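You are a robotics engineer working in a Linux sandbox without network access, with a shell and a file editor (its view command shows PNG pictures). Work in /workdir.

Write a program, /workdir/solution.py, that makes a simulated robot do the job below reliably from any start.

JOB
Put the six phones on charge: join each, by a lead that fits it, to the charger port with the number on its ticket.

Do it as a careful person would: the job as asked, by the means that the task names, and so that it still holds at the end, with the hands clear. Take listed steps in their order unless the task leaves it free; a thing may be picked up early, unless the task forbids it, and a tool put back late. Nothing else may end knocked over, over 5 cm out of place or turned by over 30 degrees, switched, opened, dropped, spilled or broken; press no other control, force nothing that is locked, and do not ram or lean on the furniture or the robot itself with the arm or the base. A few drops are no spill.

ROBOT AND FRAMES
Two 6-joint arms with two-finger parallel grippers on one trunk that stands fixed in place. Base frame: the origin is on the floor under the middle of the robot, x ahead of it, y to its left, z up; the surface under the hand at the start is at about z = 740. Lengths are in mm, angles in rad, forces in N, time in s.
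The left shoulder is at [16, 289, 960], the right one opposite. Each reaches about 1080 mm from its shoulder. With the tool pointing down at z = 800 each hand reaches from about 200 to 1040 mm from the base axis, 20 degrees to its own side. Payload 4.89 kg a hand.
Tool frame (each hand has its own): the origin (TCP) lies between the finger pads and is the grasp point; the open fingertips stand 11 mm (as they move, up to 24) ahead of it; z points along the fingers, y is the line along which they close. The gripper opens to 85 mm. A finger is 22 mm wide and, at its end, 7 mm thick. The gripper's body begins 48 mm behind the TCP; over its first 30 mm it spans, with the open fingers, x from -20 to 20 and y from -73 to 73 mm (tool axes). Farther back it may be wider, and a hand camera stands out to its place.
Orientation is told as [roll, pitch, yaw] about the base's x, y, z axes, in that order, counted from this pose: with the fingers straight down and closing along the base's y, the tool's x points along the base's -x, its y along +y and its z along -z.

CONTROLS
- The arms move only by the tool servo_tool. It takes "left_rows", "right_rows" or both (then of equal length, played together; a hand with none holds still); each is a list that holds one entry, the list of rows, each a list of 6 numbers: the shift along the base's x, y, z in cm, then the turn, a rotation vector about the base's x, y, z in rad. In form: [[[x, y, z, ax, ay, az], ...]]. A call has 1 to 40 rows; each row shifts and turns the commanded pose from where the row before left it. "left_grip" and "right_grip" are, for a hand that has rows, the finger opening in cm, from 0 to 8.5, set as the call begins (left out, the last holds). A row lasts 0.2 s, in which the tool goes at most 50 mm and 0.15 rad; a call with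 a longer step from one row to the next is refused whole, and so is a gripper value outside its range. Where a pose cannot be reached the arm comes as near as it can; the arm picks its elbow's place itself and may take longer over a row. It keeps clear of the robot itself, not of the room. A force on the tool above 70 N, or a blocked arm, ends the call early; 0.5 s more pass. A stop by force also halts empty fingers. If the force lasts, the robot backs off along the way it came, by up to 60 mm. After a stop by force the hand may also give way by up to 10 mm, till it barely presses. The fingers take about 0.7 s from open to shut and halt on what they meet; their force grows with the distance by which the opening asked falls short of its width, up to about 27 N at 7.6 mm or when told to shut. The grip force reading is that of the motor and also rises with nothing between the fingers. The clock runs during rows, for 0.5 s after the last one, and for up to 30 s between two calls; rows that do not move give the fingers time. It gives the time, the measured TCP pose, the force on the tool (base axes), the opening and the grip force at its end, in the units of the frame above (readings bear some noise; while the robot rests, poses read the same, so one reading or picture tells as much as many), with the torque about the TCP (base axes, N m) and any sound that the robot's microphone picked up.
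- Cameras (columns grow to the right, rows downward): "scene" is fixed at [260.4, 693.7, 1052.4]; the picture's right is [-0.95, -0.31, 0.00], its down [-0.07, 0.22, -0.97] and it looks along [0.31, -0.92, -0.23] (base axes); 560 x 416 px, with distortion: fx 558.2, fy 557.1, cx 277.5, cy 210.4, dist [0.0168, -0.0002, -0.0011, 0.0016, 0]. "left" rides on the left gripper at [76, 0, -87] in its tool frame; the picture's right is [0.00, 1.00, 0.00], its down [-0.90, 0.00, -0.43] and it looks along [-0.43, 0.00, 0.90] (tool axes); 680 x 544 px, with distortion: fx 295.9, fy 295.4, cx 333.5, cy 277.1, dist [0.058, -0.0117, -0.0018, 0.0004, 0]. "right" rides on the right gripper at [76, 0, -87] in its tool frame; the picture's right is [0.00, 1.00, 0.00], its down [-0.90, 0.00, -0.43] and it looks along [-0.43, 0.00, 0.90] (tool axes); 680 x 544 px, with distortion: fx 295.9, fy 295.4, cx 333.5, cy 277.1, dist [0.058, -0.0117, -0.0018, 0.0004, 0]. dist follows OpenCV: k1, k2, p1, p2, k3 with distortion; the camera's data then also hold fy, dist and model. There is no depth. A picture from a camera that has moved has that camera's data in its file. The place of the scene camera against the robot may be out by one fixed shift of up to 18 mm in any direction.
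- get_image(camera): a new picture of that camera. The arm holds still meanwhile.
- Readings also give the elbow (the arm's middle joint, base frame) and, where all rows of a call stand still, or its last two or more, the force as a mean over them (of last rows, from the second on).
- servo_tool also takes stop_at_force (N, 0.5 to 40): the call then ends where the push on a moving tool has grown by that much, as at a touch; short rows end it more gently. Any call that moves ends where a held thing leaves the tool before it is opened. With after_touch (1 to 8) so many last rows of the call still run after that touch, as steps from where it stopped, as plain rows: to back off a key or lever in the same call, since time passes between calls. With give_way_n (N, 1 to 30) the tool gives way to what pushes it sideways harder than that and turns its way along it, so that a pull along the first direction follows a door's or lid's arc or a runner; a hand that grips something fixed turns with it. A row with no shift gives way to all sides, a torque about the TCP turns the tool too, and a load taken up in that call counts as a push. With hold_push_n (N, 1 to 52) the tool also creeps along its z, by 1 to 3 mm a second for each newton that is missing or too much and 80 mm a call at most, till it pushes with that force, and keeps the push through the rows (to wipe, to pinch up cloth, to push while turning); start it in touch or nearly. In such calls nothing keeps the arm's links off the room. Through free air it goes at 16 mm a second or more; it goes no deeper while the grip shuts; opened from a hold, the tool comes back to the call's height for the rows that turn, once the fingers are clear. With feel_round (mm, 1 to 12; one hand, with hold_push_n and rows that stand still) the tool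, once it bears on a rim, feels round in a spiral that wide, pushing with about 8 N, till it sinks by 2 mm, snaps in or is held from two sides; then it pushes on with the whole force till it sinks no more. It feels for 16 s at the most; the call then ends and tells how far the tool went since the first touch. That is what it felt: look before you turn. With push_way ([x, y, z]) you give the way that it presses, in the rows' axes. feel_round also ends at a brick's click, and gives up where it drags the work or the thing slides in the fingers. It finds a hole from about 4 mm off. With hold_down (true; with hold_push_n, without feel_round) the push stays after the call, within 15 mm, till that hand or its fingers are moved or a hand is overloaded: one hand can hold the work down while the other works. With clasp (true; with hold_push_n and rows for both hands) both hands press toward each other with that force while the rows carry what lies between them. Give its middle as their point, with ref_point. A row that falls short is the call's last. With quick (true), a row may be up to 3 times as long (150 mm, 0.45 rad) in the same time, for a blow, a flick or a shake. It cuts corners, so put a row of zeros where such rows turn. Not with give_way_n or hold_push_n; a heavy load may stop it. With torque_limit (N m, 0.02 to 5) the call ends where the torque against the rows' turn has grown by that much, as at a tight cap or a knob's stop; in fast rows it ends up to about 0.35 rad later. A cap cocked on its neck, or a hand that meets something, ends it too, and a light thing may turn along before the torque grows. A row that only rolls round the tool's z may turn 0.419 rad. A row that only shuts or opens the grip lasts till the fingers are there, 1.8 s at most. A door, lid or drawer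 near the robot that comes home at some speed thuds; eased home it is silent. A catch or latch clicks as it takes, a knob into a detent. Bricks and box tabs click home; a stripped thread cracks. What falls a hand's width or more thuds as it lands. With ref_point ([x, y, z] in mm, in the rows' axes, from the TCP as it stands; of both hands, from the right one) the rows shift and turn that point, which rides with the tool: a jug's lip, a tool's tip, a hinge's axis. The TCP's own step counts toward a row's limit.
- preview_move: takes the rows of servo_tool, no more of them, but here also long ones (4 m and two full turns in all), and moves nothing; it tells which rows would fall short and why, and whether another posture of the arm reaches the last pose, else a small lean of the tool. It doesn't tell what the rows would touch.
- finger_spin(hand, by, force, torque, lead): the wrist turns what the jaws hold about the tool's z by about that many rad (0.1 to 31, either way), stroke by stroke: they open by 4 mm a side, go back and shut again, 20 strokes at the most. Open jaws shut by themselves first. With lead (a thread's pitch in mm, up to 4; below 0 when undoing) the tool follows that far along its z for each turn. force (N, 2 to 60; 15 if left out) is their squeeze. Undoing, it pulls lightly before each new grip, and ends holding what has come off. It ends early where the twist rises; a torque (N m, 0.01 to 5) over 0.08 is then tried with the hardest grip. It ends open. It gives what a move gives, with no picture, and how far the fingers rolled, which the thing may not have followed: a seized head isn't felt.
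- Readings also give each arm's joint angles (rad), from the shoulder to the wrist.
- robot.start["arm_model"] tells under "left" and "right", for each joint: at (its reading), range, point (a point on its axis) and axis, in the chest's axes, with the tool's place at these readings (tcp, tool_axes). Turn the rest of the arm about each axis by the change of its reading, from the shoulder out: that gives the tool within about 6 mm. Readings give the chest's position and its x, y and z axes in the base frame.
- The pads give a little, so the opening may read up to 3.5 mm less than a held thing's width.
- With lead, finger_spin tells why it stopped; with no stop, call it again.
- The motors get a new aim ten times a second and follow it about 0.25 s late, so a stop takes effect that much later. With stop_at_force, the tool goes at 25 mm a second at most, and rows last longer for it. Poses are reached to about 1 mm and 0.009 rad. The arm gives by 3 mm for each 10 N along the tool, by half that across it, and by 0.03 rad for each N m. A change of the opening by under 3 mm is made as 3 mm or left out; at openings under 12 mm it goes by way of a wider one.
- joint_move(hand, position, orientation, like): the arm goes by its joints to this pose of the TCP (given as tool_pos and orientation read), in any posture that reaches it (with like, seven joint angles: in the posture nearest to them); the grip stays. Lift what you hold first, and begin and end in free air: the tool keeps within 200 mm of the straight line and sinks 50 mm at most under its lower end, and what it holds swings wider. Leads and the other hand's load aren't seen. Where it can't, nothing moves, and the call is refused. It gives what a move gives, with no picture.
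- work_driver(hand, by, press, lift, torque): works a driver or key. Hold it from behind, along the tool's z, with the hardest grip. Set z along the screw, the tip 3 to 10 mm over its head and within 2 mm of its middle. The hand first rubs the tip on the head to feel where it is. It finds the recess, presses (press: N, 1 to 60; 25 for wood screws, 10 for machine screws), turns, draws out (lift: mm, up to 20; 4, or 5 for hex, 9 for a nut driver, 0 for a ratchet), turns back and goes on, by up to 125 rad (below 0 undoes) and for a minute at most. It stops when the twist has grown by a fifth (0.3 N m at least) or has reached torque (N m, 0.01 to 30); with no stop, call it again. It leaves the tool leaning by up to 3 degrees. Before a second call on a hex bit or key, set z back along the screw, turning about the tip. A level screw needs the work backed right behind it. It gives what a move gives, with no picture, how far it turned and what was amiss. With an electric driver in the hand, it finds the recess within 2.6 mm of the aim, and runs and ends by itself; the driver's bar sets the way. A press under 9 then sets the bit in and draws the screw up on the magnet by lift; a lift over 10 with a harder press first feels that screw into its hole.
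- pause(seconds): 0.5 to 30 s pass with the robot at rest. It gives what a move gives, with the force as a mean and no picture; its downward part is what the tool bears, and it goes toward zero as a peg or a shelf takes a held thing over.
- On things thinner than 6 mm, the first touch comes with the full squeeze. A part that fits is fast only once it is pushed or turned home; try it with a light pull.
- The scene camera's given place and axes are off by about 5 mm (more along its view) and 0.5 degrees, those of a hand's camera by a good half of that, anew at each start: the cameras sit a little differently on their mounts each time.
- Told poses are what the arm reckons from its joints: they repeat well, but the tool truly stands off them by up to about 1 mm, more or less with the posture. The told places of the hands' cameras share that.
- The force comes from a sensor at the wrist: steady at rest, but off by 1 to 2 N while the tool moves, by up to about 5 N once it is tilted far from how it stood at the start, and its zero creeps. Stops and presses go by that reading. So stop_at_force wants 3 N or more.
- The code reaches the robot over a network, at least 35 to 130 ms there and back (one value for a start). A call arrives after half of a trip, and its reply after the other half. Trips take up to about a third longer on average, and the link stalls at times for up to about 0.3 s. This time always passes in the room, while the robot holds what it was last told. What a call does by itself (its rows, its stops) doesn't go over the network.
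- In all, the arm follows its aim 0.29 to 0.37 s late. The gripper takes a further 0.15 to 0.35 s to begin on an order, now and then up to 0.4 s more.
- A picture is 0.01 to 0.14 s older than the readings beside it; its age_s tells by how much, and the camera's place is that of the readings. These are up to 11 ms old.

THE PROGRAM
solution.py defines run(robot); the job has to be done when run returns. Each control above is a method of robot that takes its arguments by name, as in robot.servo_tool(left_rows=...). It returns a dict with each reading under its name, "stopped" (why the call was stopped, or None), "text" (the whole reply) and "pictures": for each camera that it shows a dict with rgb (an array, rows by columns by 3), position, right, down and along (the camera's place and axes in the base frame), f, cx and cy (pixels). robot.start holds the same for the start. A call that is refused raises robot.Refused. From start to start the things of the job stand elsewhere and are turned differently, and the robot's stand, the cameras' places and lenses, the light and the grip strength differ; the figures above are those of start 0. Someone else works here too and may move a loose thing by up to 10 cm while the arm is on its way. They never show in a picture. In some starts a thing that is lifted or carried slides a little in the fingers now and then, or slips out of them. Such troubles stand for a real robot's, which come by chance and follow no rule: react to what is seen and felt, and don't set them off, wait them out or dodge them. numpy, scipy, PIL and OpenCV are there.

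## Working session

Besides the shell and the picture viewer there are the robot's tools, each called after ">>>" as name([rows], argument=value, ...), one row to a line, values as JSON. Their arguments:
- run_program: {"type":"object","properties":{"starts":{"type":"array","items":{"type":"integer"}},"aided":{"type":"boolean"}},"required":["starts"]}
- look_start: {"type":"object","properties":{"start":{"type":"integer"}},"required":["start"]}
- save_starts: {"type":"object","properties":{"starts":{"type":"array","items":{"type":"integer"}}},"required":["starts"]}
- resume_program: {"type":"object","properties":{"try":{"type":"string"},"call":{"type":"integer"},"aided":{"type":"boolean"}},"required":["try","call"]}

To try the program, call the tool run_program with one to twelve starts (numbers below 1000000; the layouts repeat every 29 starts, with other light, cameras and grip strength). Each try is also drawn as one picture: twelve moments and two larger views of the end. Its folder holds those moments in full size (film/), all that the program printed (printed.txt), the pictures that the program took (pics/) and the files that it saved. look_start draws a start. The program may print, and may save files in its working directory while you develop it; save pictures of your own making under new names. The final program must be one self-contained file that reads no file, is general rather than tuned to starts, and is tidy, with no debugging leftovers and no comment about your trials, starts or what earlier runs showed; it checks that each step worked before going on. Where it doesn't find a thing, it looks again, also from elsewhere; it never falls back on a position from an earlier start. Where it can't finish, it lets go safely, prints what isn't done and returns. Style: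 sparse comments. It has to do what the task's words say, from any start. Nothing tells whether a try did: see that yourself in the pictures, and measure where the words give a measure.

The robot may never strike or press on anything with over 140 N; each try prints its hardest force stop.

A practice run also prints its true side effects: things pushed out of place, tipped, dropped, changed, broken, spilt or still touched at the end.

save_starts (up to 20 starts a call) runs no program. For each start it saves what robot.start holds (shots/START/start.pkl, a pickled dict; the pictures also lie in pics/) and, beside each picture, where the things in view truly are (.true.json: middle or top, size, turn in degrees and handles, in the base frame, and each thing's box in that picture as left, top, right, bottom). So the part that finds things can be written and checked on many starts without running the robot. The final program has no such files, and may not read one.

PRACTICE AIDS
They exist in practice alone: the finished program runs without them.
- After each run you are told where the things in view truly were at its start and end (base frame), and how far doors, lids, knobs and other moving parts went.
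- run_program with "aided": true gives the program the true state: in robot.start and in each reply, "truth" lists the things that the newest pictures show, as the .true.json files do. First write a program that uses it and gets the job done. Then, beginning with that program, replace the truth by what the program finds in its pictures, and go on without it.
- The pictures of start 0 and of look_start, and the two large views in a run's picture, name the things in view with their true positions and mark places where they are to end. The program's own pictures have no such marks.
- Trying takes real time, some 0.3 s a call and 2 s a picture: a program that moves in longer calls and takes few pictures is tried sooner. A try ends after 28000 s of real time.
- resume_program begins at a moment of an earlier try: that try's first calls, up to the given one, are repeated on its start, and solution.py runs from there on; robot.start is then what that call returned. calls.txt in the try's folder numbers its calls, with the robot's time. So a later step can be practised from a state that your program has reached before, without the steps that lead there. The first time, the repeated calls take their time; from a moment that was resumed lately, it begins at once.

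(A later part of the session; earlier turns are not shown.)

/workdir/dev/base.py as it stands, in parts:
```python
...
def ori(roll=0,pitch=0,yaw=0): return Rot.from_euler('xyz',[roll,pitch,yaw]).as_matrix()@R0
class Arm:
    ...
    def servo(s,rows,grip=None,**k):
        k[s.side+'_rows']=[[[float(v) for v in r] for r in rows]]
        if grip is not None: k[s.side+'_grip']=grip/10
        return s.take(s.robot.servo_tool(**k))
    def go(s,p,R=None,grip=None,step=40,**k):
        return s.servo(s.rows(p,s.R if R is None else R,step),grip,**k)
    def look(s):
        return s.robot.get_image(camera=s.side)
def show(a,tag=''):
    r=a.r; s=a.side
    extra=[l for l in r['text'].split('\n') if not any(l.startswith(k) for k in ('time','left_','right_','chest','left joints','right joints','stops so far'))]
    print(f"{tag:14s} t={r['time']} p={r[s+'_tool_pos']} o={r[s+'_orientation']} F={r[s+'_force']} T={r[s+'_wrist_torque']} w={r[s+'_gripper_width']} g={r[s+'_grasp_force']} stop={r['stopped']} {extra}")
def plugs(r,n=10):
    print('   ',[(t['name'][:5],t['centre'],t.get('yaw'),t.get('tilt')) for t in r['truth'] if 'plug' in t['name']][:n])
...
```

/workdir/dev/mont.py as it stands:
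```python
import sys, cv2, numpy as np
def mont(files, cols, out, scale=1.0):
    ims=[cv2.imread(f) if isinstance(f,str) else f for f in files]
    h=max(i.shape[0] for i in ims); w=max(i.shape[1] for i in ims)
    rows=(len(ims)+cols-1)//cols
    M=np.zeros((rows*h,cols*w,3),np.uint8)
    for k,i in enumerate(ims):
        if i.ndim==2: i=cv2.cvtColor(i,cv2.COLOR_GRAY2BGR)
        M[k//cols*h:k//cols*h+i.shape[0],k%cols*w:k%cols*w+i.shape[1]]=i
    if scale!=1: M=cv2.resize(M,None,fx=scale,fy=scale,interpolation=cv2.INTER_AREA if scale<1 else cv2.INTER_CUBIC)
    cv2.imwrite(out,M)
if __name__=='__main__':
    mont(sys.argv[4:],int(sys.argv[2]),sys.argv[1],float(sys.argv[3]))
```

```bash
cd /workdir; d=$(ls -d runs/* | tail -1); echo $d; cat $d/printed.txt | head -40
```

```text
runs/006_start0
[-10   0   0] err [ 0.   0.4 -0.4] [-0.004, -0.004, 0.0] None
[0 0 5] err [ 0.1  0.2 -0.2] [-0.004, -0.004, 0.0] None
[ 0  0 -5] err [0.1 0.3 0. ] [-0.004, -0.004, 0.0] None
[0 0 5] err [-0.1  0.3 -0.2] [-0.002, -0.004, 0.0] None
[ 0  0 -5] err [-0.1  0.4 -0.1] [-0.004, -0.004, 0.0] None
[0 5 0] err [ 0.1  0.8 -0.4] [-0.004, -0.004, 0.0] None
[ 0 -5  0] err [-0.1  0.5  0. ] [-0.002, -0.004, 0.0] None
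[0 5 0] err [ 0.   0.5 -0.4] [-0.004, -0.004, 0.0] None
[ 0 -5  0] err [ 0.2  0.2 -0.3] [-0.002, -0.004, 0.0] None
[5 0 0] err [ 0.2  0.9 -0.2] [-0.004, -0.004, 0.0] None
[-5  0  0] err [ 0.2  0.  -0.2] [-0.002, -0.004, 0.0] None
[5 0 0] err [0.  0.4 0.1] [-0.004, -0.004, 0.0] None
[-5  0  0] err [ 0.1  0.3 -0.4] [-0.002, -0.004, 0.0] None
[5 0 0] err [0.  0.8 0.1] [-0.004, -0.004, 0.0] None
[0 0 1] err [ 0.1  0.8 -0.1] [-0.002, -0.004, 0.0] None
[0 0 1] err [ 0.3  1.  -0.1] [-0.002, -0.004, 0.0] None
[0 0 1] err [0.2 0.7 0. ] [-0.002, -0.004, 0.0] None
[ 0  0 -1] err [0.2 0.8 0. ] [-0.004, -0.004, 0.0] None
[ 0  0 -1] err [ 0.3  0.8 -0.1] [-0.004, -0.004, 0.0] None
[ 0  0 -1] err [ 0.3  0.8 -0.1] [-0.004, -0.004, 0.0] None
[0 1 0] err [-0.3  1.  -0.2] [-0.004, -0.004, 0.0] None
[0 1 0] err [-0.4  0.9 -0.2] [-0.004, -0.004, 0.0] None
[0 1 0] err [-0.2  0.8 -0.1] [-0.004, -0.004, 0.0] None
[ 0 -1  0] err [ 0.3  0.7 -0.2] [-0.002, -0.004, 0.0] None
[ 0 -1  0] err [-0.2  0.6 -0.2] [-0.002, -0.004, 0.0] None
[ 0 -1  0] err [-0.1  0.5 -0.1] [-0.002, -0.004, 0.0] None
[0.  0.  0.5] err [-0.1  0.5 -0.6] [-0.004, -0.004, 0.0] None
[0.  0.  0.5] err [ 0.   0.4 -0.3] [-0.004, -0.004, 0.0] None
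[0.  0.  0.5] err [ 0.   0.4 -0.8] [-0.004, -0.004, 0.0] None
[0.  0.  0.5] err [ 0.   0.4 -0.4] [-0.004, -0.004, 0.0] None
[ 0  0 -2] err [0.1 0.6 0. ] [-0.004, -0.004, 0.0] None
[0 0 2] err [-0.1  0.5 -0.4] [-0.002, -0.004, 0.0] None
[ 0  0 -2] err [ 0.   0.4 -0.1] [-0.004, -0.004, 0.0] None
[0 2 0] err [ 0.6  0.8 -0.3] [-0.004, -0.004, 0.0] None
[ 0 -2  0] err [-0.1  0.5 -0.4] [-0.002, -0.004, 0.0] None
extra
[0 0 5] err [ 0.   0.5 -0.3] [-0.004, -0.004, 0.0] None
[ 0  0 -5] err [ 0.1  0.5 -0.4] [-0.002, -0.004, 0.0] None
[0 5 0] err [-0.2  0.6 -0.3] [-0.004, -0.004, 0.0] None
[ 0 -5  0] err [-0.3  0.9 -0.6] [-0.004, -0.004, 0.0] None
```

```bash
cd /workdir; cat > solution.py <<'E'
import sys,os,time
sys.path.insert(0,'/workdir/dev')
from base import *
def run(robot):
    L=Arm(robot,'left')
    def probe(y,z,look=False):
        L.go([647,y,z],ori()); p=L.p.copy()
        L.servo([[0.1,0,0,0,0,0]]*22,stop_at_force=3)
        print((y,z),'from',p,'to',L.p,L.r['left_force'],L.r['left_orientation'],(L.r['stopped'] or '')[:20],[l for l in L.r['text'].split('\n') if 'sound' in l or 'hear' in l])
        if look: plugs(L.look(),2)
        L.servo([[-(L.p[0]-647)/30,0,0,0,0,0]]*3)
    for z in [796,795,794,793,792,791,790,789]: probe(195.4,z,z in (796,793,790))
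    for y in [192.5,193.5,194.5,196.5,197.5,198.5]: probe(y,793)
E
```

```text
(no output)
```

>>> resume_program(try="005_start0", call=27)

```text
start 0: the program crashed; ended at 31 s after 3 calls; force stops 0; side effects: charge0 lead b is still touched; picture: runs/007_start0/film.png
truly, at the start (base frame, mm): white charging lead middle [518.0, 188.0, 742.0]; wide plug middle [620.0, 176.0, 744.0], turned -82.0 degrees; small flat plug middle [612.0, 228.0, 744.0], turned -82.0 degrees; black charging lead middle [567.0, 97.0, 742.0]; wide plug middle [666.0, 68.0, 744.0], turned -92.0 degrees; round pin plug middle [670.0, 120.0, 744.0], turned -92.0 degrees; white charging lead middle [506.0, -86.0, 742.0]; wide plug middle [605.0, -63.0, 744.0], turned -62.0 degrees; small flat plug middle [582.0, -14.0, 744.0], turned -61.0 degrees; white charging lead middle [481.0, -106.0, 744.0]; wide plug middle [590.0, -120.0, 745.0], turned -107.0 degrees; small flat plug middle [556.0, -162.0, 744.0], turned -106.0 degrees; black charging lead middle [530.0, -173.0, 744.0]; wide plug middle [628.0, -191.0, 744.0], turned -112.0 degrees; round pin plug middle [611.0, -240.0, 744.0], turned -112.0 degrees; white charging lead middle [541.0, -376.0, 742.0]
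truly, at the end (base frame, mm): white charging lead middle [544.0, 182.0, 751.0]; wide plug middle [622.0, 175.0, 744.0], turned -73.0 degrees; small flat plug middle [658.0, 196.0, 774.0], turned -90.0 degrees; black charging lead middle [567.0, 97.0, 742.0]; wide plug middle [666.0, 68.0, 744.0], turned -92.0 degrees; round pin plug middle [670.0, 120.0, 744.0], turned -92.0 degrees; white charging lead middle [506.0, -86.0, 742.0]; wide plug middle [605.0, -63.0, 744.0], turned -62.0 degrees; small flat plug middle [582.0, -14.0, 744.0], turned -61.0 degrees; white charging lead middle [481.0, -106.0, 744.0]; wide plug middle [590.0, -120.0, 745.0], turned -107.0 degrees; small flat plug middle [556.0, -162.0, 744.0], turned -106.0 degrees; black charging lead middle [530.0, -173.0, 744.0]; wide plug middle [628.0, -191.0, 744.0], turned -112.0 degrees; round pin plug middle [611.0, -240.0, 744.0], turned -112.0 degrees; white charging lead middle [541.0, -376.0, 742.0]
(195.4, 796) from [647.  195.7 795.6] to [655.1 195.7 795.7] [-1.2, -0.3, 0.0] [0.0, 0.003, 0.0] stopped in row 11 (l []
Traceback (most recent call last):
  File "solution.py", line 12, in run
    for z in [796,795,794,793,792,791,790,789]: probe(195.4,z,z in (796,793,790))
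                                                ~~~~~^^^^^^^^^^^^^^^^^^^^^^^^^^^^
  File "solution.py", line 10, in probe
    if look: plugs(L.look(),2)
             ~~~~~^^^^^^^^^^^^
  File "/workdir/dev/base.py", line 28, in plugs
    print('   ',[(t['name'][:5],t['centre'],t.get('yaw'),t.get('tilt')) for t in r['truth'] if 'plug' in t['name']][:n])
                                                                                 ~^^^^^^^^^
KeyError: 'truth'
```

>>> resume_program(try="005_start0", call=27, aided=true)

```text
start 0: the program ran to its end; ended at 98 s after 45 calls; force stops 0; side effects: charge0 lead b is still touched; picture: runs/008_start0/film.png
truly, at the start (base frame, mm): white charging lead middle [518.0, 188.0, 742.0]; wide plug middle [620.0, 176.0, 744.0], turned -82.0 degrees; small flat plug middle [612.0, 228.0, 744.0], turned -82.0 degrees; black charging lead middle [567.0, 97.0, 742.0]; wide plug middle [666.0, 68.0, 744.0], turned -92.0 degrees; round pin plug middle [670.0, 120.0, 744.0], turned -92.0 degrees; white charging lead middle [506.0, -86.0, 742.0]; wide plug middle [605.0, -63.0, 744.0], turned -62.0 degrees; small flat plug middle [582.0, -14.0, 744.0], turned -61.0 degrees; white charging lead middle [481.0, -106.0, 744.0]; wide plug middle [590.0, -120.0, 745.0], turned -107.0 degrees; small flat plug middle [556.0, -162.0, 744.0], turned -106.0 degrees; black charging lead middle [530.0, -173.0, 744.0]; wide plug middle [628.0, -191.0, 744.0], turned -112.0 degrees; round pin plug middle [611.0, -240.0, 744.0], turned -112.0 degrees; white charging lead middle [541.0, -376.0, 742.0]
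truly, at the end (base frame, mm): white charging lead middle [541.0, 185.0, 748.0]; wide plug middle [623.0, 175.0, 744.0], turned -73.0 degrees; small flat plug middle [650.0, 198.0, 772.0], turned -90.0 degrees; black charging lead middle [567.0, 97.0, 742.0]; wide plug middle [666.0, 68.0, 744.0], turned -92.0 degrees; round pin plug middle [670.0, 120.0, 744.0], turned -92.0 degrees; white charging lead middle [506.0, -86.0, 742.0]; wide plug middle [605.0, -63.0, 744.0], turned -62.0 degrees; small flat plug middle [582.0, -14.0, 744.0], turned -61.0 degrees; white charging lead middle [481.0, -106.0, 744.0]; wide plug middle [590.0, -120.0, 745.0], turned -107.0 degrees; small flat plug middle [556.0, -162.0, 744.0], turned -106.0 degrees; black charging lead middle [530.0, -173.0, 744.0]; wide plug middle [628.0, -191.0, 744.0], turned -112.0 degrees; round pin plug middle [611.0, -240.0, 744.0], turned -112.0 degrees; white charging lead middle [541.0, -376.0, 742.0]
(195.4, 796) from [647.  195.7 795.6] to [655.1 195.7 795.7] [-1.2, -0.3, 0.0] [0.0, 0.003, 0.0] stopped in row 11 (l []
    [('wide ', [622.0, 175.0, 744.0], -73.0, 90), ('small', [658.0, 196.0, 774.0], -90.0, 90)]
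(195.4, 795) from [647.1 195.2 794.7] to [655.1 195.4 794. ] [-0.8, 0.2, -1.5] [0.002, 0.009, 0.0] stopped in row 12 (l []
(195.4, 794) from [646.8 196.  793.9] to [654.8 195.4 793.6] [-1.1, 0.4, -0.2] [0.004, 0.003, 0.0] stopped in row 11 (l []
(195.4, 793) from [647.  195.8 792.4] to [653.7 195.1 792.8] [-0.3, 0.0, 0.6] [-0.005, 0.0, 0.002] stopped in row 9 (le []
    [('wide ', [622.0, 175.0, 744.0], -73.0, 90), ('small', [656.0, 195.0, 771.0], -90.0, 91)]
(195.4, 792) from [647.3 195.2 792.2] to [654.  196.  792.6] [-0.2, -0.2, 0.8] [-0.005, 0.0, 0.0] stopped in row 10 (l []
(195.4, 791) from [647.  195.  790.8] to [654.1 195.5 791.9] [-0.8, 0.1, 0.7] [0.005, -0.005, 0.0] stopped in row 10 (l []
(195.4, 790) from [646.5 195.1 790.2] to [655.4 194.8 790.7] [-1.1, 0.6, 2.1] [0.004, 0.0, 0.001] stopped in row 12 (l []
    [('wide ', [623.0, 175.0, 744.0], -73.0, 90), ('small', [658.0, 195.0, 770.0], -90.0, 96)]
(195.4, 789) from [646.8 195.8 789.1] to [655.6 196.  788.7] [-0.8, 0.0, 0.5] [-0.005, 0.0, 0.0] stopped in row 11 (l []
(192.5, 793) from [646.2 192.4 793.8] to [655.5 192.8 793.4] [-1.2, -0.3, -0.1] [-0.005, 0.0, 0.0] stopped in row 12 (l []
(193.5, 793) from [646.8 193.3 793.1] to [655.5 194.1 793.3] [-1.2, 0.1, -0.4] [0.005, -0.005, 0.0] stopped in row 11 (l []
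(194.5, 793) from [646.8 194.9 792.8] to [655.4 194.7 792.6] [-1.0, 0.0, -0.5] [0.004, 0.003, 0.001] stopped in row 12 (l []
(196.5, 793) from [647.  197.1 793.2] to [655.7 196.3 792.3] [-1.8, 0.1, -1.2] [-0.005, 0.002, 0.0] stopped in row 13 (l []
(197.5, 793) from [647.3 197.6 793. ] to [655.3 197.3 792.8] [-0.9, 0.1, 0.0] [0.003, 0.004, 0.0] stopped in row 12 (l []
(198.5, 793) from [647.  199.  793.7] to [655.4 198.8 793. ] [-1.2, 0.0, -0.1] [0.003, 0.004, 0.0] stopped in row 12 (l []
```

```bash
cd /workdir; cat > solution.py <<'E'
import sys,os,time
sys.path.insert(0,'/workdir/dev')
from base import *
def run(robot):
    L=Arm(robot,'left')
    L.go([649,195.3,793],ori()); show(L,'pre'); L.look()
    for i in range(16):
        L.servo([[0.12,0,0,0,0,0],Z,Z]); show(L,f'in{i}')
        if i in (4,8): plugs(L.look(),2)
        if L.r['left_force'][0]<-24: break
    plugs(L.look(),2)
    for i in range(14):
        L.servo([[-0.12,0,0,0,0,0],Z,Z]); show(L,f'out{i}')
    plugs(L.look(),2)
E
sed -i 's/print(f"{tag:14s} t={r\[.time.\]} p=/print(f"{tag:8s} p=/; s/ stop={r\[.stopped.\]} {extra}")/ {[e[:90] for e in extra]}")/' dev/base.py; tail -5 dev/base.py
```

```text
    extra=[l for l in r['text'].split('\n') if not any(l.startswith(k) for k in ('time','left_','right_','chest','left joints','right joints','stops so far'))]
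    print(f"{tag:8s} p={r[s+'_tool_pos']} o={r[s+'_orientation']} F={r[s+'_force']} T={r[s+'_wrist_torque']} w={r[s+'_gripper_width']} g={r[s+'_grasp_force']} {[e[:90] for e in extra]}")
def plugs(r,n=10):
    print('   ',[(t['name'][:5],t['centre'],t.get('yaw'),t.get('tilt')) for t in r['truth'] if 'plug' in t['name']][:n])
Z=[0]*6
```

>>> resume_program(try="005_start0", call=27, aided=true)

```text
start 0: the program ran to its end; ended at 68 s after 36 calls; force stops 0; side effects: charge0 lead b is still touched; picture: runs/009_start0/film.png
truly, at the start (base frame, mm): white charging lead middle [518.0, 188.0, 742.0]; wide plug middle [620.0, 176.0, 744.0], turned -82.0 degrees; small flat plug middle [612.0, 228.0, 744.0], turned -82.0 degrees; black charging lead middle [567.0, 97.0, 742.0]; wide plug middle [666.0, 68.0, 744.0], turned -92.0 degrees; round pin plug middle [670.0, 120.0, 744.0], turned -92.0 degrees; white charging lead middle [506.0, -86.0, 742.0]; wide plug middle [605.0, -63.0, 744.0], turned -62.0 degrees; small flat plug middle [582.0, -14.0, 744.0], turned -61.0 degrees; white charging lead middle [481.0, -106.0, 744.0]; wide plug middle [590.0, -120.0, 745.0], turned -107.0 degrees; small flat plug middle [556.0, -162.0, 744.0], turned -106.0 degrees; black charging lead middle [530.0, -173.0, 744.0]; wide plug middle [628.0, -191.0, 744.0], turned -112.0 degrees; round pin plug middle [611.0, -240.0, 744.0], turned -112.0 degrees; white charging lead middle [541.0, -376.0, 742.0]
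truly, at the end (base frame, mm): white charging lead middle [543.0, 183.0, 750.0]; wide plug middle [623.0, 175.0, 744.0], turned -71.0 degrees; small flat plug middle [654.0, 196.0, 772.0], turned -90.0 degrees; black charging lead middle [567.0, 97.0, 742.0]; wide plug middle [666.0, 68.0, 744.0], turned -92.0 degrees; round pin plug middle [670.0, 120.0, 744.0], turned -92.0 degrees; white charging lead middle [506.0, -86.0, 742.0]; wide plug middle [605.0, -63.0, 744.0], turned -62.0 degrees; small flat plug middle [582.0, -14.0, 744.0], turned -61.0 degrees; white charging lead middle [481.0, -106.0, 744.0]; wide plug middle [590.0, -120.0, 745.0], turned -107.0 degrees; small flat plug middle [556.0, -162.0, 744.0], turned -106.0 degrees; black charging lead middle [530.0, -173.0, 744.0]; wide plug middle [628.0, -191.0, 744.0], turned -112.0 degrees; round pin plug middle [611.0, -240.0, 744.0], turned -112.0 degrees; white charging lead middle [541.0, -376.0, 742.0]
0.8, -0.2, 4.4] T=[-0.03, 0.07, -0.01] w=12.4 g=27.1 []
in10     p=[658.0, 195.3, 793.5] o=[0.005, 0.01, 0.0] F=[-14.1, -1.1, 5.1] T=[-0.03, 0.11, -0.02] w=12.4 g=26.7 []
in11     p=[658.6, 195.4, 793.7] o=[0.005, 0.012, 0.0] F=[-15.0, -0.7, 5.1] T=[-0.02, 0.15, -0.02] w=12.4 g=27.5 []
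in12     p=[661.8, 195.4, 793.4] o=[0.005, 0.007, 0.0] F=[-10.7, 0.4, 3.9] T=[0.0, 0.09, 0.0] w=12.4 g=26.9 ['heard: snap']
in13     p=[661.9, 195.5, 793.5] o=[0.005, 0.011, 0.0] F=[-14.0, -0.1, 4.7] T=[0.03, 0.11, 0.0] w=12.4 g=26.8 []
in14     p=[662.0, 195.6, 793.5] o=[0.0, 0.014, -0.002] F=[-16.9, 0.0, 5.4] T=[-0.01, 0.18, 0.0] w=12.4 g=26.6 []
in15     p=[662.1, 195.5, 793.6] o=[0.002, 0.017, 0.0] F=[-20.3, 1.3, 6.5] T=[0.04, 0.25, 0.03] w=12.4 g=26.8 []
    [('wide ', [623.0, 175.0, 744.0], -71.0, 90), ('small', [664.0, 195.0, 772.0], -90.0, 89)]
out0     p=[662.1, 195.6, 793.5] o=[0.0, 0.014, -0.002] F=[-16.9, -0.2, 5.3] T=[-0.01, 0.18, 0.0] w=12.4 g=26.6 []
out1     p=[662.0, 195.6, 793.5] o=[0.0, 0.012, 0.0] F=[-14.1, 0.3, 4.6] T=[0.0, 0.14, 0.0] w=12.4 g=26.5 []
out2     p=[661.9, 195.5, 793.4] o=[0.0, 0.009, 0.0] F=[-11.0, 0.8, 4.1] T=[0.01, 0.08, 0.02] w=12.4 g=26.8 []
out3     p=[661.8, 195.6, 793.4] o=[-0.002, 0.005, -0.002] F=[-6.6, -1.1, 3.1] T=[-0.02, -0.01, -0.02] w=12.4 g=26.9 []
out4     p=[661.8, 195.6, 793.3] o=[-0.002, 0.003, 0.0] F=[-3.8, -0.5, 2.4] T=[-0.05, -0.06, -0.02] w=12.4 g=26.9 []
out5     p=[661.7, 195.6, 793.3] o=[0.0, 0.0, 0.0] F=[-1.2, -0.1, 2.6] T=[0.0, -0.1, -0.01] w=12.4 g=26.3 []
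out6     p=[660.4, 195.8, 793.3] o=[0.0, 0.0, 0.0] F=[1.0, 0.5, 0.4] T=[0.04, -0.13, 0.01] w=12.4 g=27.3 []
out7     p=[660.3, 195.7, 793.2] o=[0.0, -0.002, 0.0] F=[2.0, 0.9, 1.8] T=[0.07, -0.14, 0.01] w=12.4 g=27.0 []
out8     p=[658.2, 195.9, 793.3] o=[0.0, -0.002, 0.0] F=[2.4, 0.3, 1.9] T=[0.01, -0.11, 0.0] w=12.4 g=26.1 []
out9     p=[656.2, 196.2, 793.5] o=[0.0, 0.0, 0.0] F=[1.3, -0.3, 0.2] T=[-0.02, -0.04, 0.0] w=12.4 g=26.5 []
out10    p=[656.1, 196.2, 793.4] o=[0.0, -0.004, 0.0] F=[2.7, 0.7, 1.6] T=[0.01, -0.11, 0.01] w=12.4 g=26.7 []
out11    p=[654.4, 195.6, 793.3] o=[0.0, 0.002, 0.0] F=[0.8, 0.6, 0.6] T=[0.04, -0.01, 0.02] w=12.4 g=26.8 []
out12    p=[652.9, 195.7, 793.5] o=[0.0, 0.0, 0.0] F=[1.6, 0.5, 0.7] T=[0.01, -0.03, 0.0] w=12.4 g=26.8 []
out13    p=[651.4, 196.0, 793.5] o=[0.0, 0.0, -0.001] F=[0.9, -1.1, 0.9] T=[0.0, -0.02, -0.02] w=12.4 g=27.1 []
    [('wide ', [623.0, 175.0, 744.0], -71.0, 90), ('small', [654.0, 196.0, 772.0], -90.0, 90)]
```

```bash
cd /workdir; d=$(ls -d runs/* | tail -1); echo $d; cat $d/printed.txt | head -22
```

```text
runs/009_start0
pre      p=[648.8, 196.2, 792.7] o=[0.002, 0.0, 0.0] F=[-0.5, 0.0, 0.2] T=[0.01, -0.05, 0.0] w=12.4 g=26.4 []
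in0      p=[649.7, 195.3, 792.7] o=[0.005, 0.0, 0.0] F=[-0.7, -0.4, 0.0] T=[0.06, -0.09, 0.0] w=12.4 g=26.8 []
in1      p=[651.5, 195.8, 792.8] o=[0.005, 0.0, 0.0] F=[-0.4, -0.3, 0.0] T=[0.05, -0.06, 0.01] w=12.4 g=26.8 []
in2      p=[652.5, 196.3, 792.6] o=[0.005, 0.0, 0.0] F=[-0.4, -0.2, 0.1] T=[0.03, -0.05, 0.0] w=12.4 g=27.1 []
in3      p=[653.3, 195.7, 793.2] o=[0.005, 0.0, 0.0] F=[-1.9, 0.2, 2.2] T=[0.01, -0.09, 0.0] w=12.4 g=26.5 []
in4      p=[654.4, 195.9, 793.2] o=[0.005, 0.0, 0.0] F=[-3.0, -0.4, 2.6] T=[-0.03, -0.07, -0.01] w=12.4 g=27.2 []
    [('wide ', [622.0, 175.0, 744.0], -74.0, 90), ('small', [657.0, 196.0, 772.0], -90.0, 90)]
in5      p=[655.2, 195.8, 793.5] o=[0.005, 0.0, 0.0] F=[-4.0, -0.6, 2.8] T=[-0.02, -0.05, -0.02] w=12.4 g=26.9 []
in6      p=[656.0, 195.7, 793.6] o=[0.007, 0.005, 0.002] F=[-5.8, 0.6, 1.8] T=[0.02, 0.05, 0.01] w=12.4 g=26.2 []
in7      p=[656.5, 195.6, 793.6] o=[0.005, 0.005, 0.0] F=[-9.2, 0.3, 4.1] T=[0.0, 0.05, 0.0] w=12.4 g=26.9 []
in8      p=[656.6, 195.7, 793.4] o=[0.007, 0.007, 0.0] F=[-10.0, 0.4, 4.4] T=[0.02, 0.07, 0.0] w=12.4 g=27.0 []
    [('wide ', [622.0, 175.0, 744.0], -73.0, 90), ('small', [659.0, 195.0, 772.0], -90.0, 90)]
in9      p=[657.4, 195.6, 793.6] o=[0.005, 0.007, 0.0] F=[-10.8, -0.2, 4.4] T=[-0.03, 0.07, -0.01] w=12.4 g=27.1 []
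in10     p=[658.0, 195.3, 793.5] o=[0.005, 0.01, 0.0] F=[-14.1, -1.1, 5.1] T=[-0.03, 0.11, -0.02] w=12.4 g=26.7 []
in11     p=[658.6, 195.4, 793.7] o=[0.005, 0.012, 0.0] F=[-15.0, -0.7, 5.1] T=[-0.02, 0.15, -0.02] w=12.4 g=27.5 []
in12     p=[661.8, 195.4, 793.4] o=[0.005, 0.007, 0.0] F=[-10.7, 0.4, 3.9] T=[0.0, 0.09, 0.0] w=12.4 g=26.9 ['heard: snap']
in13     p=[661.9, 195.5, 793.5] o=[0.005, 0.011, 0.0] F=[-14.0, -0.1, 4.7] T=[0.03, 0.11, 0.0] w=12.4 g=26.8 []
in14     p=[662.0, 195.6, 793.5] o=[0.0, 0.014, -0.002] F=[-16.9, 0.0, 5.4] T=[-0.01, 0.18, 0.0] w=12.4 g=26.6 []
in15     p=[662.1, 195.5, 793.6] o=[0.002, 0.017, 0.0] F=[-20.3, 1.3, 6.5] T=[0.04, 0.25, 0.03] w=12.4 g=26.8 []
    [('wide ', [623.0, 175.0, 744.0], -71.0, 90), ('small', [664.0, 195.0, 772.0], -90.0, 89)]
out0     p=[662.1, 195.6, 793.5] o=[0.0, 0.014, -0.002] F=[-16.9, -0.2, 5.3] T=[-0.01, 0.18, 0.0] w=12.4 g=26.6 []
out1     p=[662.0, 195.6, 793.5] o=[0.0, 0.012, 0.0] F=[-14.1, 0.3, 4.6] T=[0.0, 0.14, 0.0] w=12.4 g=26.5 []
```

```bash
cd /workdir; cat > dev/base2.py <<'E'
from base import *
class Arm2(Arm):
    def __init__(s,robot,side):
        super().__init__(robot,side); s.cp=s.p.copy(); s.cR=s.R.copy()
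    def rows(s,p,R,step=40,turn=0.12):
        d=np.array(p)-s.cp; w=Rot.from_matrix(R@s.cR.T).as_rotvec()
        n=int(max(1,np.ceil(np.linalg.norm(d)/step),np.ceil(np.linalg.norm(w)/turn)))
        return [list(d/n/10)+list(w/n)]*n
    def servo(s,rows,grip=None,**k):
        r=super().servo(rows,grip,**k)
        if r['stopped']:
            s.cp=s.p.copy(); s.cR=s.R.copy()
        else:
            for q in rows:
                s.cp=s.cp+np.array(q[:3])*10; s.cR=Rot.from_rotvec(q[3:]).as_matrix()@s.cR
        return r
    def go(s,p,R=None,grip=None,step=40,**k):
        return s.servo(s.rows(p,s.cR if R is None else R,step),grip,**k)
def near(r,kind,xy):
    c=[t for t in r['truth'] if t['name'].startswith(kind) and 'plug' in t['name']]
    return min(c,key=lambda t:np.hypot(t['centre'][0]-xy[0],t['centre'][1]-xy[1]))
LEN=dict(w=44,s=42,r=49); WID=dict(w=16,s=12,r=9)
def pick(A,t,back=3):
    k=t['name'][0]; a=np.radians(t['yaw']+90); u=np.array([np.cos(a),np.sin(a),0]); c=np.array(t['centre'])
    g=c-back*u; R=ori(0,0,a)
    A.go([A.cp[0],A.cp[1],830]); A.go([g[0],g[1],830],R,WID[k]+10); A.go([g[0],g[1],765],R,step=25); show(A,'down')
    A.servo([Z],0); show(A,'grip')
    A.go([g[0]-10,g[1],800],R,step=15)
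    return LEN[k]/2+back, c[2]-765 if False else -25+dict(w=4.5,s=4,r=4.5)[k]
def insert(A,k,y,tip,dz,fx=679):
    A.go([fx-tip-25,y,800],ori(),step=20)
    A.go([fx-tip-6,y,772.0-dz],ori(),step=15); show(A,'pre'); plugs(A.look(),6)
    for i in range(10):
        A.servo([[0.15,0,0,0,0,0]]*2); show(A,f'in{i}')
        if 'snap' in A.r['text'] or A.r[A.side+'_force'][0]<-32: break
    A.go([A.p[0],A.cp[1],A.cp[2]],step=3); show(A,'relax')
    A.servo([Z,Z],WID[k]+6); show(A,'open')
    A.go(A.cp+[0,0,35],step=15); show(A,'up'); r=A.look(); plugs(r,6); return r
E
cat > solution.py <<'E'
import sys,os,time
sys.path.insert(0,'/workdir/dev')
from base2 import *
def run(robot):
    L=Arm2(robot,'left'); r=robot.start
    r=insert(L,'s',195.5,*pick(L,near(r,'s',(612,228))))
    r=insert(L,'w',-75,*pick(L,near(r,'w',(620,176))))
    L.go([600,60,900],ori(),85); r=L.look(); robot.get_image(camera='scene')
    r=insert(L,'r',110,*pick(L,near(r,'r',(670,120)),back=8))
    r=insert(L,'w',-135,*pick(L,near(r,'w',(666,68)),back=5))
    L.go([600,60,900],ori(),85); r=L.look(); robot.get_image(camera='scene')
E
```

```text
(no output)
```

>>> run_program(starts=[0], aided=true)

```text
start 0: the program ran to its end; ended at 90 s after 79 calls; force stops 0; side effects: none; picture: runs/010_start0/film.png
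truly, at the start (base frame, mm): white charging lead middle [518.0, 188.0, 742.0]; wide plug middle [620.0, 176.0, 744.0], turned -82.0 degrees; small flat plug middle [612.0, 228.0, 744.0], turned -82.0 degrees; black charging lead middle [567.0, 97.0, 742.0]; wide plug middle [666.0, 68.0, 744.0], turned -92.0 degrees; round pin plug middle [670.0, 120.0, 744.0], turned -92.0 degrees; white charging lead middle [506.0, -86.0, 742.0]; wide plug middle [605.0, -63.0, 744.0], turned -62.0 degrees; small flat plug middle [582.0, -14.0, 744.0], turned -61.0 degrees; white charging lead middle [481.0, -106.0, 744.0]; wide plug middle [590.0, -120.0, 745.0], turned -107.0 degrees; small flat plug middle [556.0, -162.0, 744.0], turned -106.0 degrees; black charging lead middle [530.0, -173.0, 744.0]; wide plug middle [628.0, -191.0, 744.0], turned -112.0 degrees; round pin plug middle [611.0, -240.0, 744.0], turned -112.0 degrees; white charging lead middle [541.0, -376.0, 742.0]
truly, at the end (base frame, mm): white charging lead middle [555.0, 71.0, 751.0]; wide plug middle [570.0, -90.0, 748.0], turned -141.0 degrees; small flat plug middle [663.0, 190.0, 772.0], turned -74.0 degrees; black charging lead middle [587.0, -11.0, 758.0]; wide plug middle [665.0, -135.0, 772.0], turned -90.0 degrees; round pin plug middle [668.0, 110.0, 772.0], turned -90.0 degrees; white charging lead middle [506.0, -86.0, 742.0]; wide plug middle [605.0, -63.0, 745.0], turned -62.0 degrees; small flat plug middle [582.0, -14.0, 744.0], turned -60.0 degrees; white charging lead middle [481.0, -106.0, 744.0]; wide plug middle [589.0, -122.0, 745.0], turned -107.0 degrees; small flat plug middle [556.0, -162.0, 744.0], turned -106.0 degrees; black charging lead middle [530.0, -173.0, 744.0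]; wide plug middle [628.0, -191.0, 744.0], turned -112.0 degrees; round pin plug middle [611.0, -240.0, 744.0], turned -112.0 degrees; white charging lead middle [541.0, -376.0, 742.0]
, -1.2] T=[0.03, -0.02, -0.01] w=8.7 g=26.5 []
open     p=[660.2, 110.2, 792.7] o=[0.0, 0.002, 0.002] F=[-0.6, -0.1, -0.1] T=[0.01, -0.09, 0.0] w=14.9 g=0.0 []
up       p=[659.7, 110.5, 828.3] o=[0.0, 0.0, 0.002] F=[0.2, -0.1, -0.2] T=[0.02, 0.03, -0.02] w=14.9 g=0.1 []
    [('wide ', [665.0, -75.0, 772.0], -90.0, 90), ('small', [663.0, 193.0, 772.0], -82.0, 92), ('wide ', [664.0, 69.0, 744.0], -93.0, 90), ('round', [668.0, 110.0, 772.0], -90.0, 90), ('wide ', [605.0, -63.0, 744.0], -62.0, 90), ('small', [582.0, -14.0, 744.0], -61.0, 90)]
down     p=[658.4, 69.0, 765.5] o=[0.0, 0.002, -0.051] F=[-0.1, 0.3, 0.2] T=[-0.04, -0.02, 0.01] w=26.0 g=0.1 []
grip     p=[658.4, 69.1, 765.4] o=[0.0, 0.002, -0.051] F=[-0.4, 0.3, 0.3] T=[-0.04, -0.05, 0.01] w=16.1 g=27.0 []
pre      p=[646.1, -135.2, 792.6] o=[-0.004, 0.0, -0.003] F=[-0.1, -0.4, 0.5] T=[0.07, -0.02, 0.0] w=16.1 g=26.3 []
    [('wide ', [571.0, -90.0, 748.0], -141.0, 86), ('small', [663.0, 190.0, 772.0], -74.0, 91), ('wide ', [652.0, -136.0, 772.0], -90.0, 90), ('round', [668.0, 110.0, 772.0], -90.0, 90), ('wide ', [605.0, -63.0, 745.0], -62.0, 90), ('small', [582.0, -14.0, 744.0], -60.0, 90)]
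in0      p=[649.0, -135.1, 793.0] o=[-0.004, 0.0, -0.003] F=[-0.5, -0.2, 0.2] T=[0.04, -0.08, 0.0] w=16.1 g=26.7 []
in1      p=[650.9, -135.5, 792.9] o=[-0.004, 0.001, -0.005] F=[-2.7, 0.0, 0.1] T=[-0.04, -0.09, -0.03] w=16.1 g=26.7 []
in2      p=[652.8, -135.0, 792.9] o=[-0.002, 0.005, -0.003] F=[-7.3, 1.5, 1.2] T=[0.08, 0.02, 0.03] w=16.1 g=26.5 []
in3      p=[654.5, -134.9, 793.1] o=[0.0, 0.009, -0.002] F=[-11.6, 3.8, 1.3] T=[0.07, 0.09, 0.08] w=16.1 g=27.0 []
in4      p=[655.6, -134.9, 793.2] o=[0.0, 0.012, -0.003] F=[-15.5, 3.6, 2.4] T=[0.07, 0.21, 0.08] w=16.1 g=26.8 []
in5      p=[659.6, -135.0, 793.0] o=[0.002, 0.01, -0.002] F=[-13.9, 4.1, 3.6] T=[0.11, 0.11, 0.09] w=16.1 g=26.9 ['heard: snap']
relax    p=[659.4, -134.9, 792.8] o=[0.0, 0.002, -0.002] F=[-2.9, 2.7, 0.7] T=[0.09, -0.03, 0.05] w=16.1 g=26.6 []
open     p=[659.4, -135.0, 792.8] o=[0.0, 0.002, -0.002] F=[-0.3, -0.2, 0.3] T=[0.02, -0.06, 0.0] w=22.0 g=0.1 []
up       p=[659.8, -135.2, 828.1] o=[-0.002, 0.002, -0.002] F=[-0.2, 0.2, 0.0] T=[-0.03, -0.04, 0.0] w=22.0 g=0.1 []
    [('wide ', [570.0, -90.0, 748.0], -141.0, 86), ('small', [663.0, 190.0, 772.0], -74.0, 91), ('wide ', [665.0, -135.0, 772.0], -90.0, 90), ('round', [668.0, 110.0, 772.0], -90.0, 90), ('wide ', [605.0, -63.0, 745.0], -62.0, 90), ('small', [582.0, -14.0, 744.0], -60.0, 90)]
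```

```bash
cd /workdir; d=$(ls -d runs/* | tail -1); echo $d; cat $d/printed.txt | sed 's/ T=\[[^]]*\]//; s/\.0,/,/g' | cut -c1-190| head -42; f=($d/pics/*.png); python3 dev/mont.py out/m1.png 4 0.75 ${f[@]:3}
```

```text
runs/010_start0
down     p=[609.2, 227.6, 765.2] o=[-0.002, -0.002, 0.139] F=[-0.4, -0.1, 0.7] w=22.0 g=0.1 []
grip     p=[609.2, 227.6, 765.4] o=[-0.002, -0.004, 0.139] F=[-0.4, -0.1, 1.1] w=12.4 g=26.3 []
pre      p=[648.4, 195.6, 793.1] o=[0, 0, 0.004] F=[-0.7, 0, 0.2] w=12.4 g=27.1 []
    [('wide ', [621, 175, 744.0], -76, 90), ('small', [651, 195, 772.0], -90, 90), ('wide ', [666, 68, 744.0], -92, 90), ('round', [670, 120, 744.0], -92, 90), ('wide ', [605, -63, 744.0], -
in0      p=[651.4, 195.7, 793.0] o=[0, 0, 0.004] F=[-0.6, 0.2, 0.5] w=12.4 g=26.2 []
in1      p=[654.6, 195.4, 793.6] o=[0, 0, 0.004] F=[-2.6, -0.4, 0.7] w=12.4 g=27.0 []
in2      p=[655.8, 195.6, 793.7] o=[0.002, 0.005, 0.004] F=[-6.7, -0.1, 1.3] w=12.4 g=27.6 []
in3      p=[657.4, 195.8, 793.7] o=[0, 0.009, 0.004] F=[-10.7, -0.3, 2.1] w=12.4 g=26.7 []
in4      p=[661.3, 195.3, 793.6] o=[0, 0.009, 0.004] F=[-8.6, -0.5, 1.0] w=12.4 g=26.7 ['heard: snap']
relax    p=[661.2, 195.4, 793.4] o=[0, 0, 0.003] F=[-1, -0.6, -0.4] w=12.4 g=27.0 []
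open     p=[661.2, 195.4, 793.4] o=[0, 0, 0.003] F=[-0.4, -0.3, 0.2] w=18.3 g=0.0 []
up       p=[661.3, 195.5, 828.9] o=[0, 0, 0.003] F=[-0.3, 0.4, -0.4] w=18.3 g=0.0 []
    [('wide ', [622, 174, 744.0], -71, 90), ('small', [664, 195, 772.0], -90, 90), ('wide ', [666, 68, 744.0], -92, 90), ('round', [670, 120, 744.0], -92, 90), ('wide ', [605, -63, 744.0], -
down     p=[619.6, 172.5, 766.2] o=[0.002, -0.002, 0.328] F=[-0.1, 0.1, 1.5] w=26.4 g=0.1 []
grip     p=[619.3, 173.3, 765.7] o=[0.002, -0.002, 0.328] F=[0, 0.2, 0.1] w=16.1 g=26.8 []
pre      p=[647.6, -75.3, 792.6] o=[-0.002, 0.002, 0.004] F=[-0.5, -0.3, 0.4] w=16.1 g=26.8 []
    [('wide ', [651, -75, 772.0], -90, 90), ('small', [663, 193, 771.0], -83, 93), ('wide ', [666, 68, 744.0], -92, 90), ('round', [670, 120, 744.0], -92, 90), ('wide ', [605, -63, 744.0], -
in0      p=[651, -75.1, 792.7] o=[-0.002, 0.002, 0.004] F=[-1, 0, 0.3] w=16.1 g=27.1 []
in1      p=[653.3, -75.5, 792.7] o=[-0.002, 0.003, 0.004] F=[-3.3, -0.1, 0.9] w=16.1 g=26.6 []
in2      p=[654.7, -75.1, 792.9] o=[-0.002, 0.005, 0.003] F=[-7.3, 1.6, 1.6] w=16.1 g=27.0 []
in3      p=[656.5, -75.1, 792.9] o=[-0.002, 0.009, 0.003] F=[-9.9, 0.9, 2.4] w=16.1 g=26.6 []
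in4      p=[658, -75.1, 793.3] o=[0.002, 0.014, 0.003] F=[-15.9, 2.5, 4.6] w=16.1 g=26.5 []
in5      p=[661.9, -75.2, 793.0] o=[0.002, 0.011, 0.004] F=[-12.2, 2.8, 3.2] w=16.1 g=26.5 ['heard: snap']
relax    p=[661.7, -75.1, 792.8] o=[-0.002, 0.002, 0.004] F=[-1.5, 0.5, 0.1] w=16.1 g=26.9 []
open     p=[661.7, -75.1, 792.8] o=[-0.002, 0.002, 0.004] F=[-0.6, 0, 0.2] w=22.0 g=0.1 []
up       p=[661.5, -74.9, 828.2] o=[-0.002, 0.002, 0.004] F=[-0.3, 0.3, 0.0] w=22.0 g=0.0 []
    [('wide ', [665, -75, 772.0], -90, 90), ('small', [663, 193, 771.0], -83, 93), ('wide ', [666, 68, 744.0], -92, 90), ('round', [670, 120, 744.0], -92, 90), ('wide ', [605, -63, 744.0], -
down     p=[661.7, 120.3, 765.3] o=[0.001, 0, -0.031] F=[0.3, -0.1, 0.9] w=19.5 g=0.0 []
grip     p=[661.7, 120.3, 765.1] o=[0.001, 0, -0.031] F=[-0.1, -0.2, 0.7] w=8.7 g=27.2 []
pre      p=[640.2, 109.7, 793.4] o=[0, 0, 0.001] F=[-0.4, 0, 0.0] w=8.7 g=26.9 []
    [('wide ', [665, -75, 772.0], -90, 90), ('small', [663, 193, 771.0], -82, 92), ('wide ', [664, 69, 744.0], -94, 90), ('round', [648, 109, 773.0], -90, 90), ('wide ', [605, -63, 744.0], -
in0      p=[642.8, 109.5, 793.2] o=[0, 0, 0.001] F=[-0.2, 0.1, 0.2] w=8.7 g=26.5 []
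in1      p=[646.2, 109.4, 793.0] o=[0, 0, 0.001] F=[-0.4, -0.1, 0.0] w=8.7 g=27.5 []
in2      p=[648.6, 109.4, 792.6] o=[0, 0.002, 0.001] F=[-2.1, 0.4, 0.0] w=8.7 g=27.0 []
in3      p=[650.7, 110, 792.8] o=[0, 0.003, 0.002] F=[-6.2, 0.8, 1.6] w=8.7 g=26.7 []
in4      p=[653.7, 110.5, 792.7] o=[0, 0.003, 0.002] F=[-5, -0.4, 1.0] w=8.7 g=26.6 []
in5      p=[655.4, 110.3, 792.7] o=[0.002, 0.008, 0.004] F=[-11.8, 2, 2.1] w=8.7 g=27.2 []
in6      p=[656.4, 110.3, 792.8] o=[0.002, 0.012, 0.004] F=[-15.8, 1.6, 2.7] w=8.7 g=26.7 []
in7      p=[660.4, 110.1, 792.8] o=[0.002, 0.009, 0.002] F=[-13.1, 1.3, 1.9] w=8.7 g=26.6 ['heard: snap']
relax    p=[660.2, 110.3, 792.7] o=[0, 0.002, 0.002] F=[-2, 0, -1.2] w=8.7 g=26.5 []
open     p=[660.2, 110.2, 792.7] o=[0, 0.002, 0.002] F=[-0.6, -0.1, -0.1] w=14.9 g=0.0 []
up       p=[659.7, 110.5, 828.3] o=[0, 0, 0.002] F=[0.2, -0.1, -0.2] w=14.9 g=0.1 []
```

View /workdir/out/m1.png

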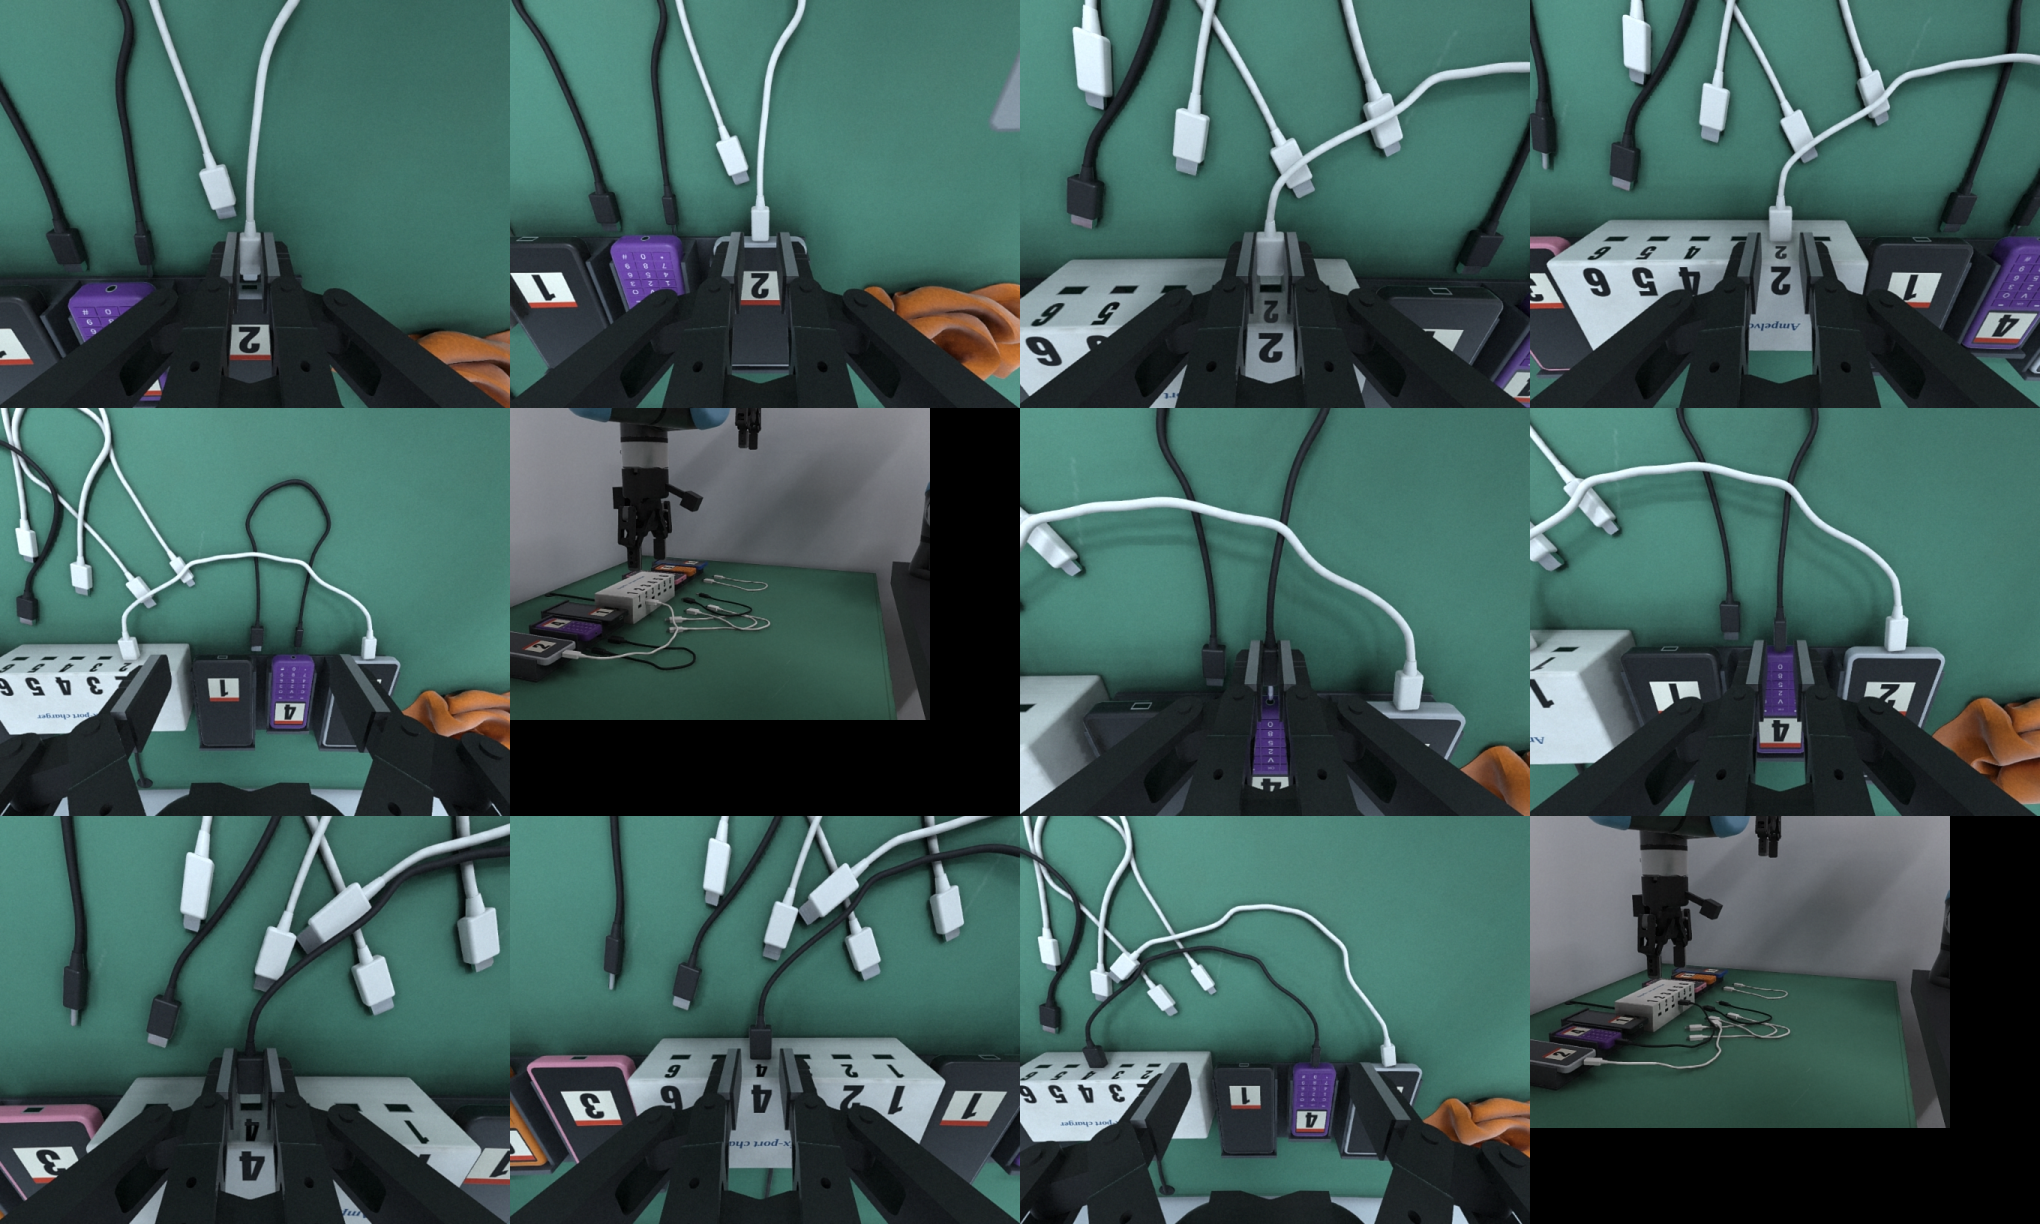

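```bash
cd /workdir; cat > solution.py <<'E'
import sys,os,time
sys.path.insert(0,'/workdir/dev')
from base2 import *
def trial(A,k,y,z,tip,dy,dz,fx=679):
    A.go([fx-tip-7,y+dy,z+dz],ori(),step=15); p=A.p.copy(); log=[]; ok=False
    for i in range(5):
        A.servo([[0.15,0,0,0,0,0]]*(6 if i==0 else 3)); log.append((round(A.p[0]+tip-fx,1),A.r['left_force'][0]))
        if 'snap' in A.r['text']: ok=True; break
        if A.r['left_force'][0]<-22: break
    F=A.r['left_force']; q=A.p.copy()
    A.go([fx-tip-7,A.cp[1],A.cp[2]],step=4)
    print(k,(dy,dz),'real',np.round(p[1:]-[y,z],1),'SNAP' if ok else 'no',log,F,np.round(q[1:]-[y,z],1))
    return ok
def run(robot):
    L=Arm2(robot,'left'); r=robot.start
    for k,xy,y,back in [('s',(612,228),195.5,3),('w',(620,176),-45,3),('r',(670,120),110,8)]:
        tip,dz=pick(L,near(r,k,xy),back); z=772.3-dz
        L.go([679-tip-25,y,810],ori(),step=20)
        for dy,dz in [(1,0),(-1.5,0),(0,1.5),(0,-1.5),(2,0),(0,2.2),(0,-2.2),(-2.7,0)]:
            if not trial(L,k,y,z,tip,dy,dz):
                r=L.look(); t=near(r,k,(660,y)); print('    ',t['centre'],t['yaw'],t['tilt'],L.p)
                trial(L,k,y,z,tip,0,0)
        L.go([620,y,800]); L.go([620,y,767],step=10); L.servo([Z,Z],24); L.go([620,y,830]); r=L.look()
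E
```

```text
(no output)
```

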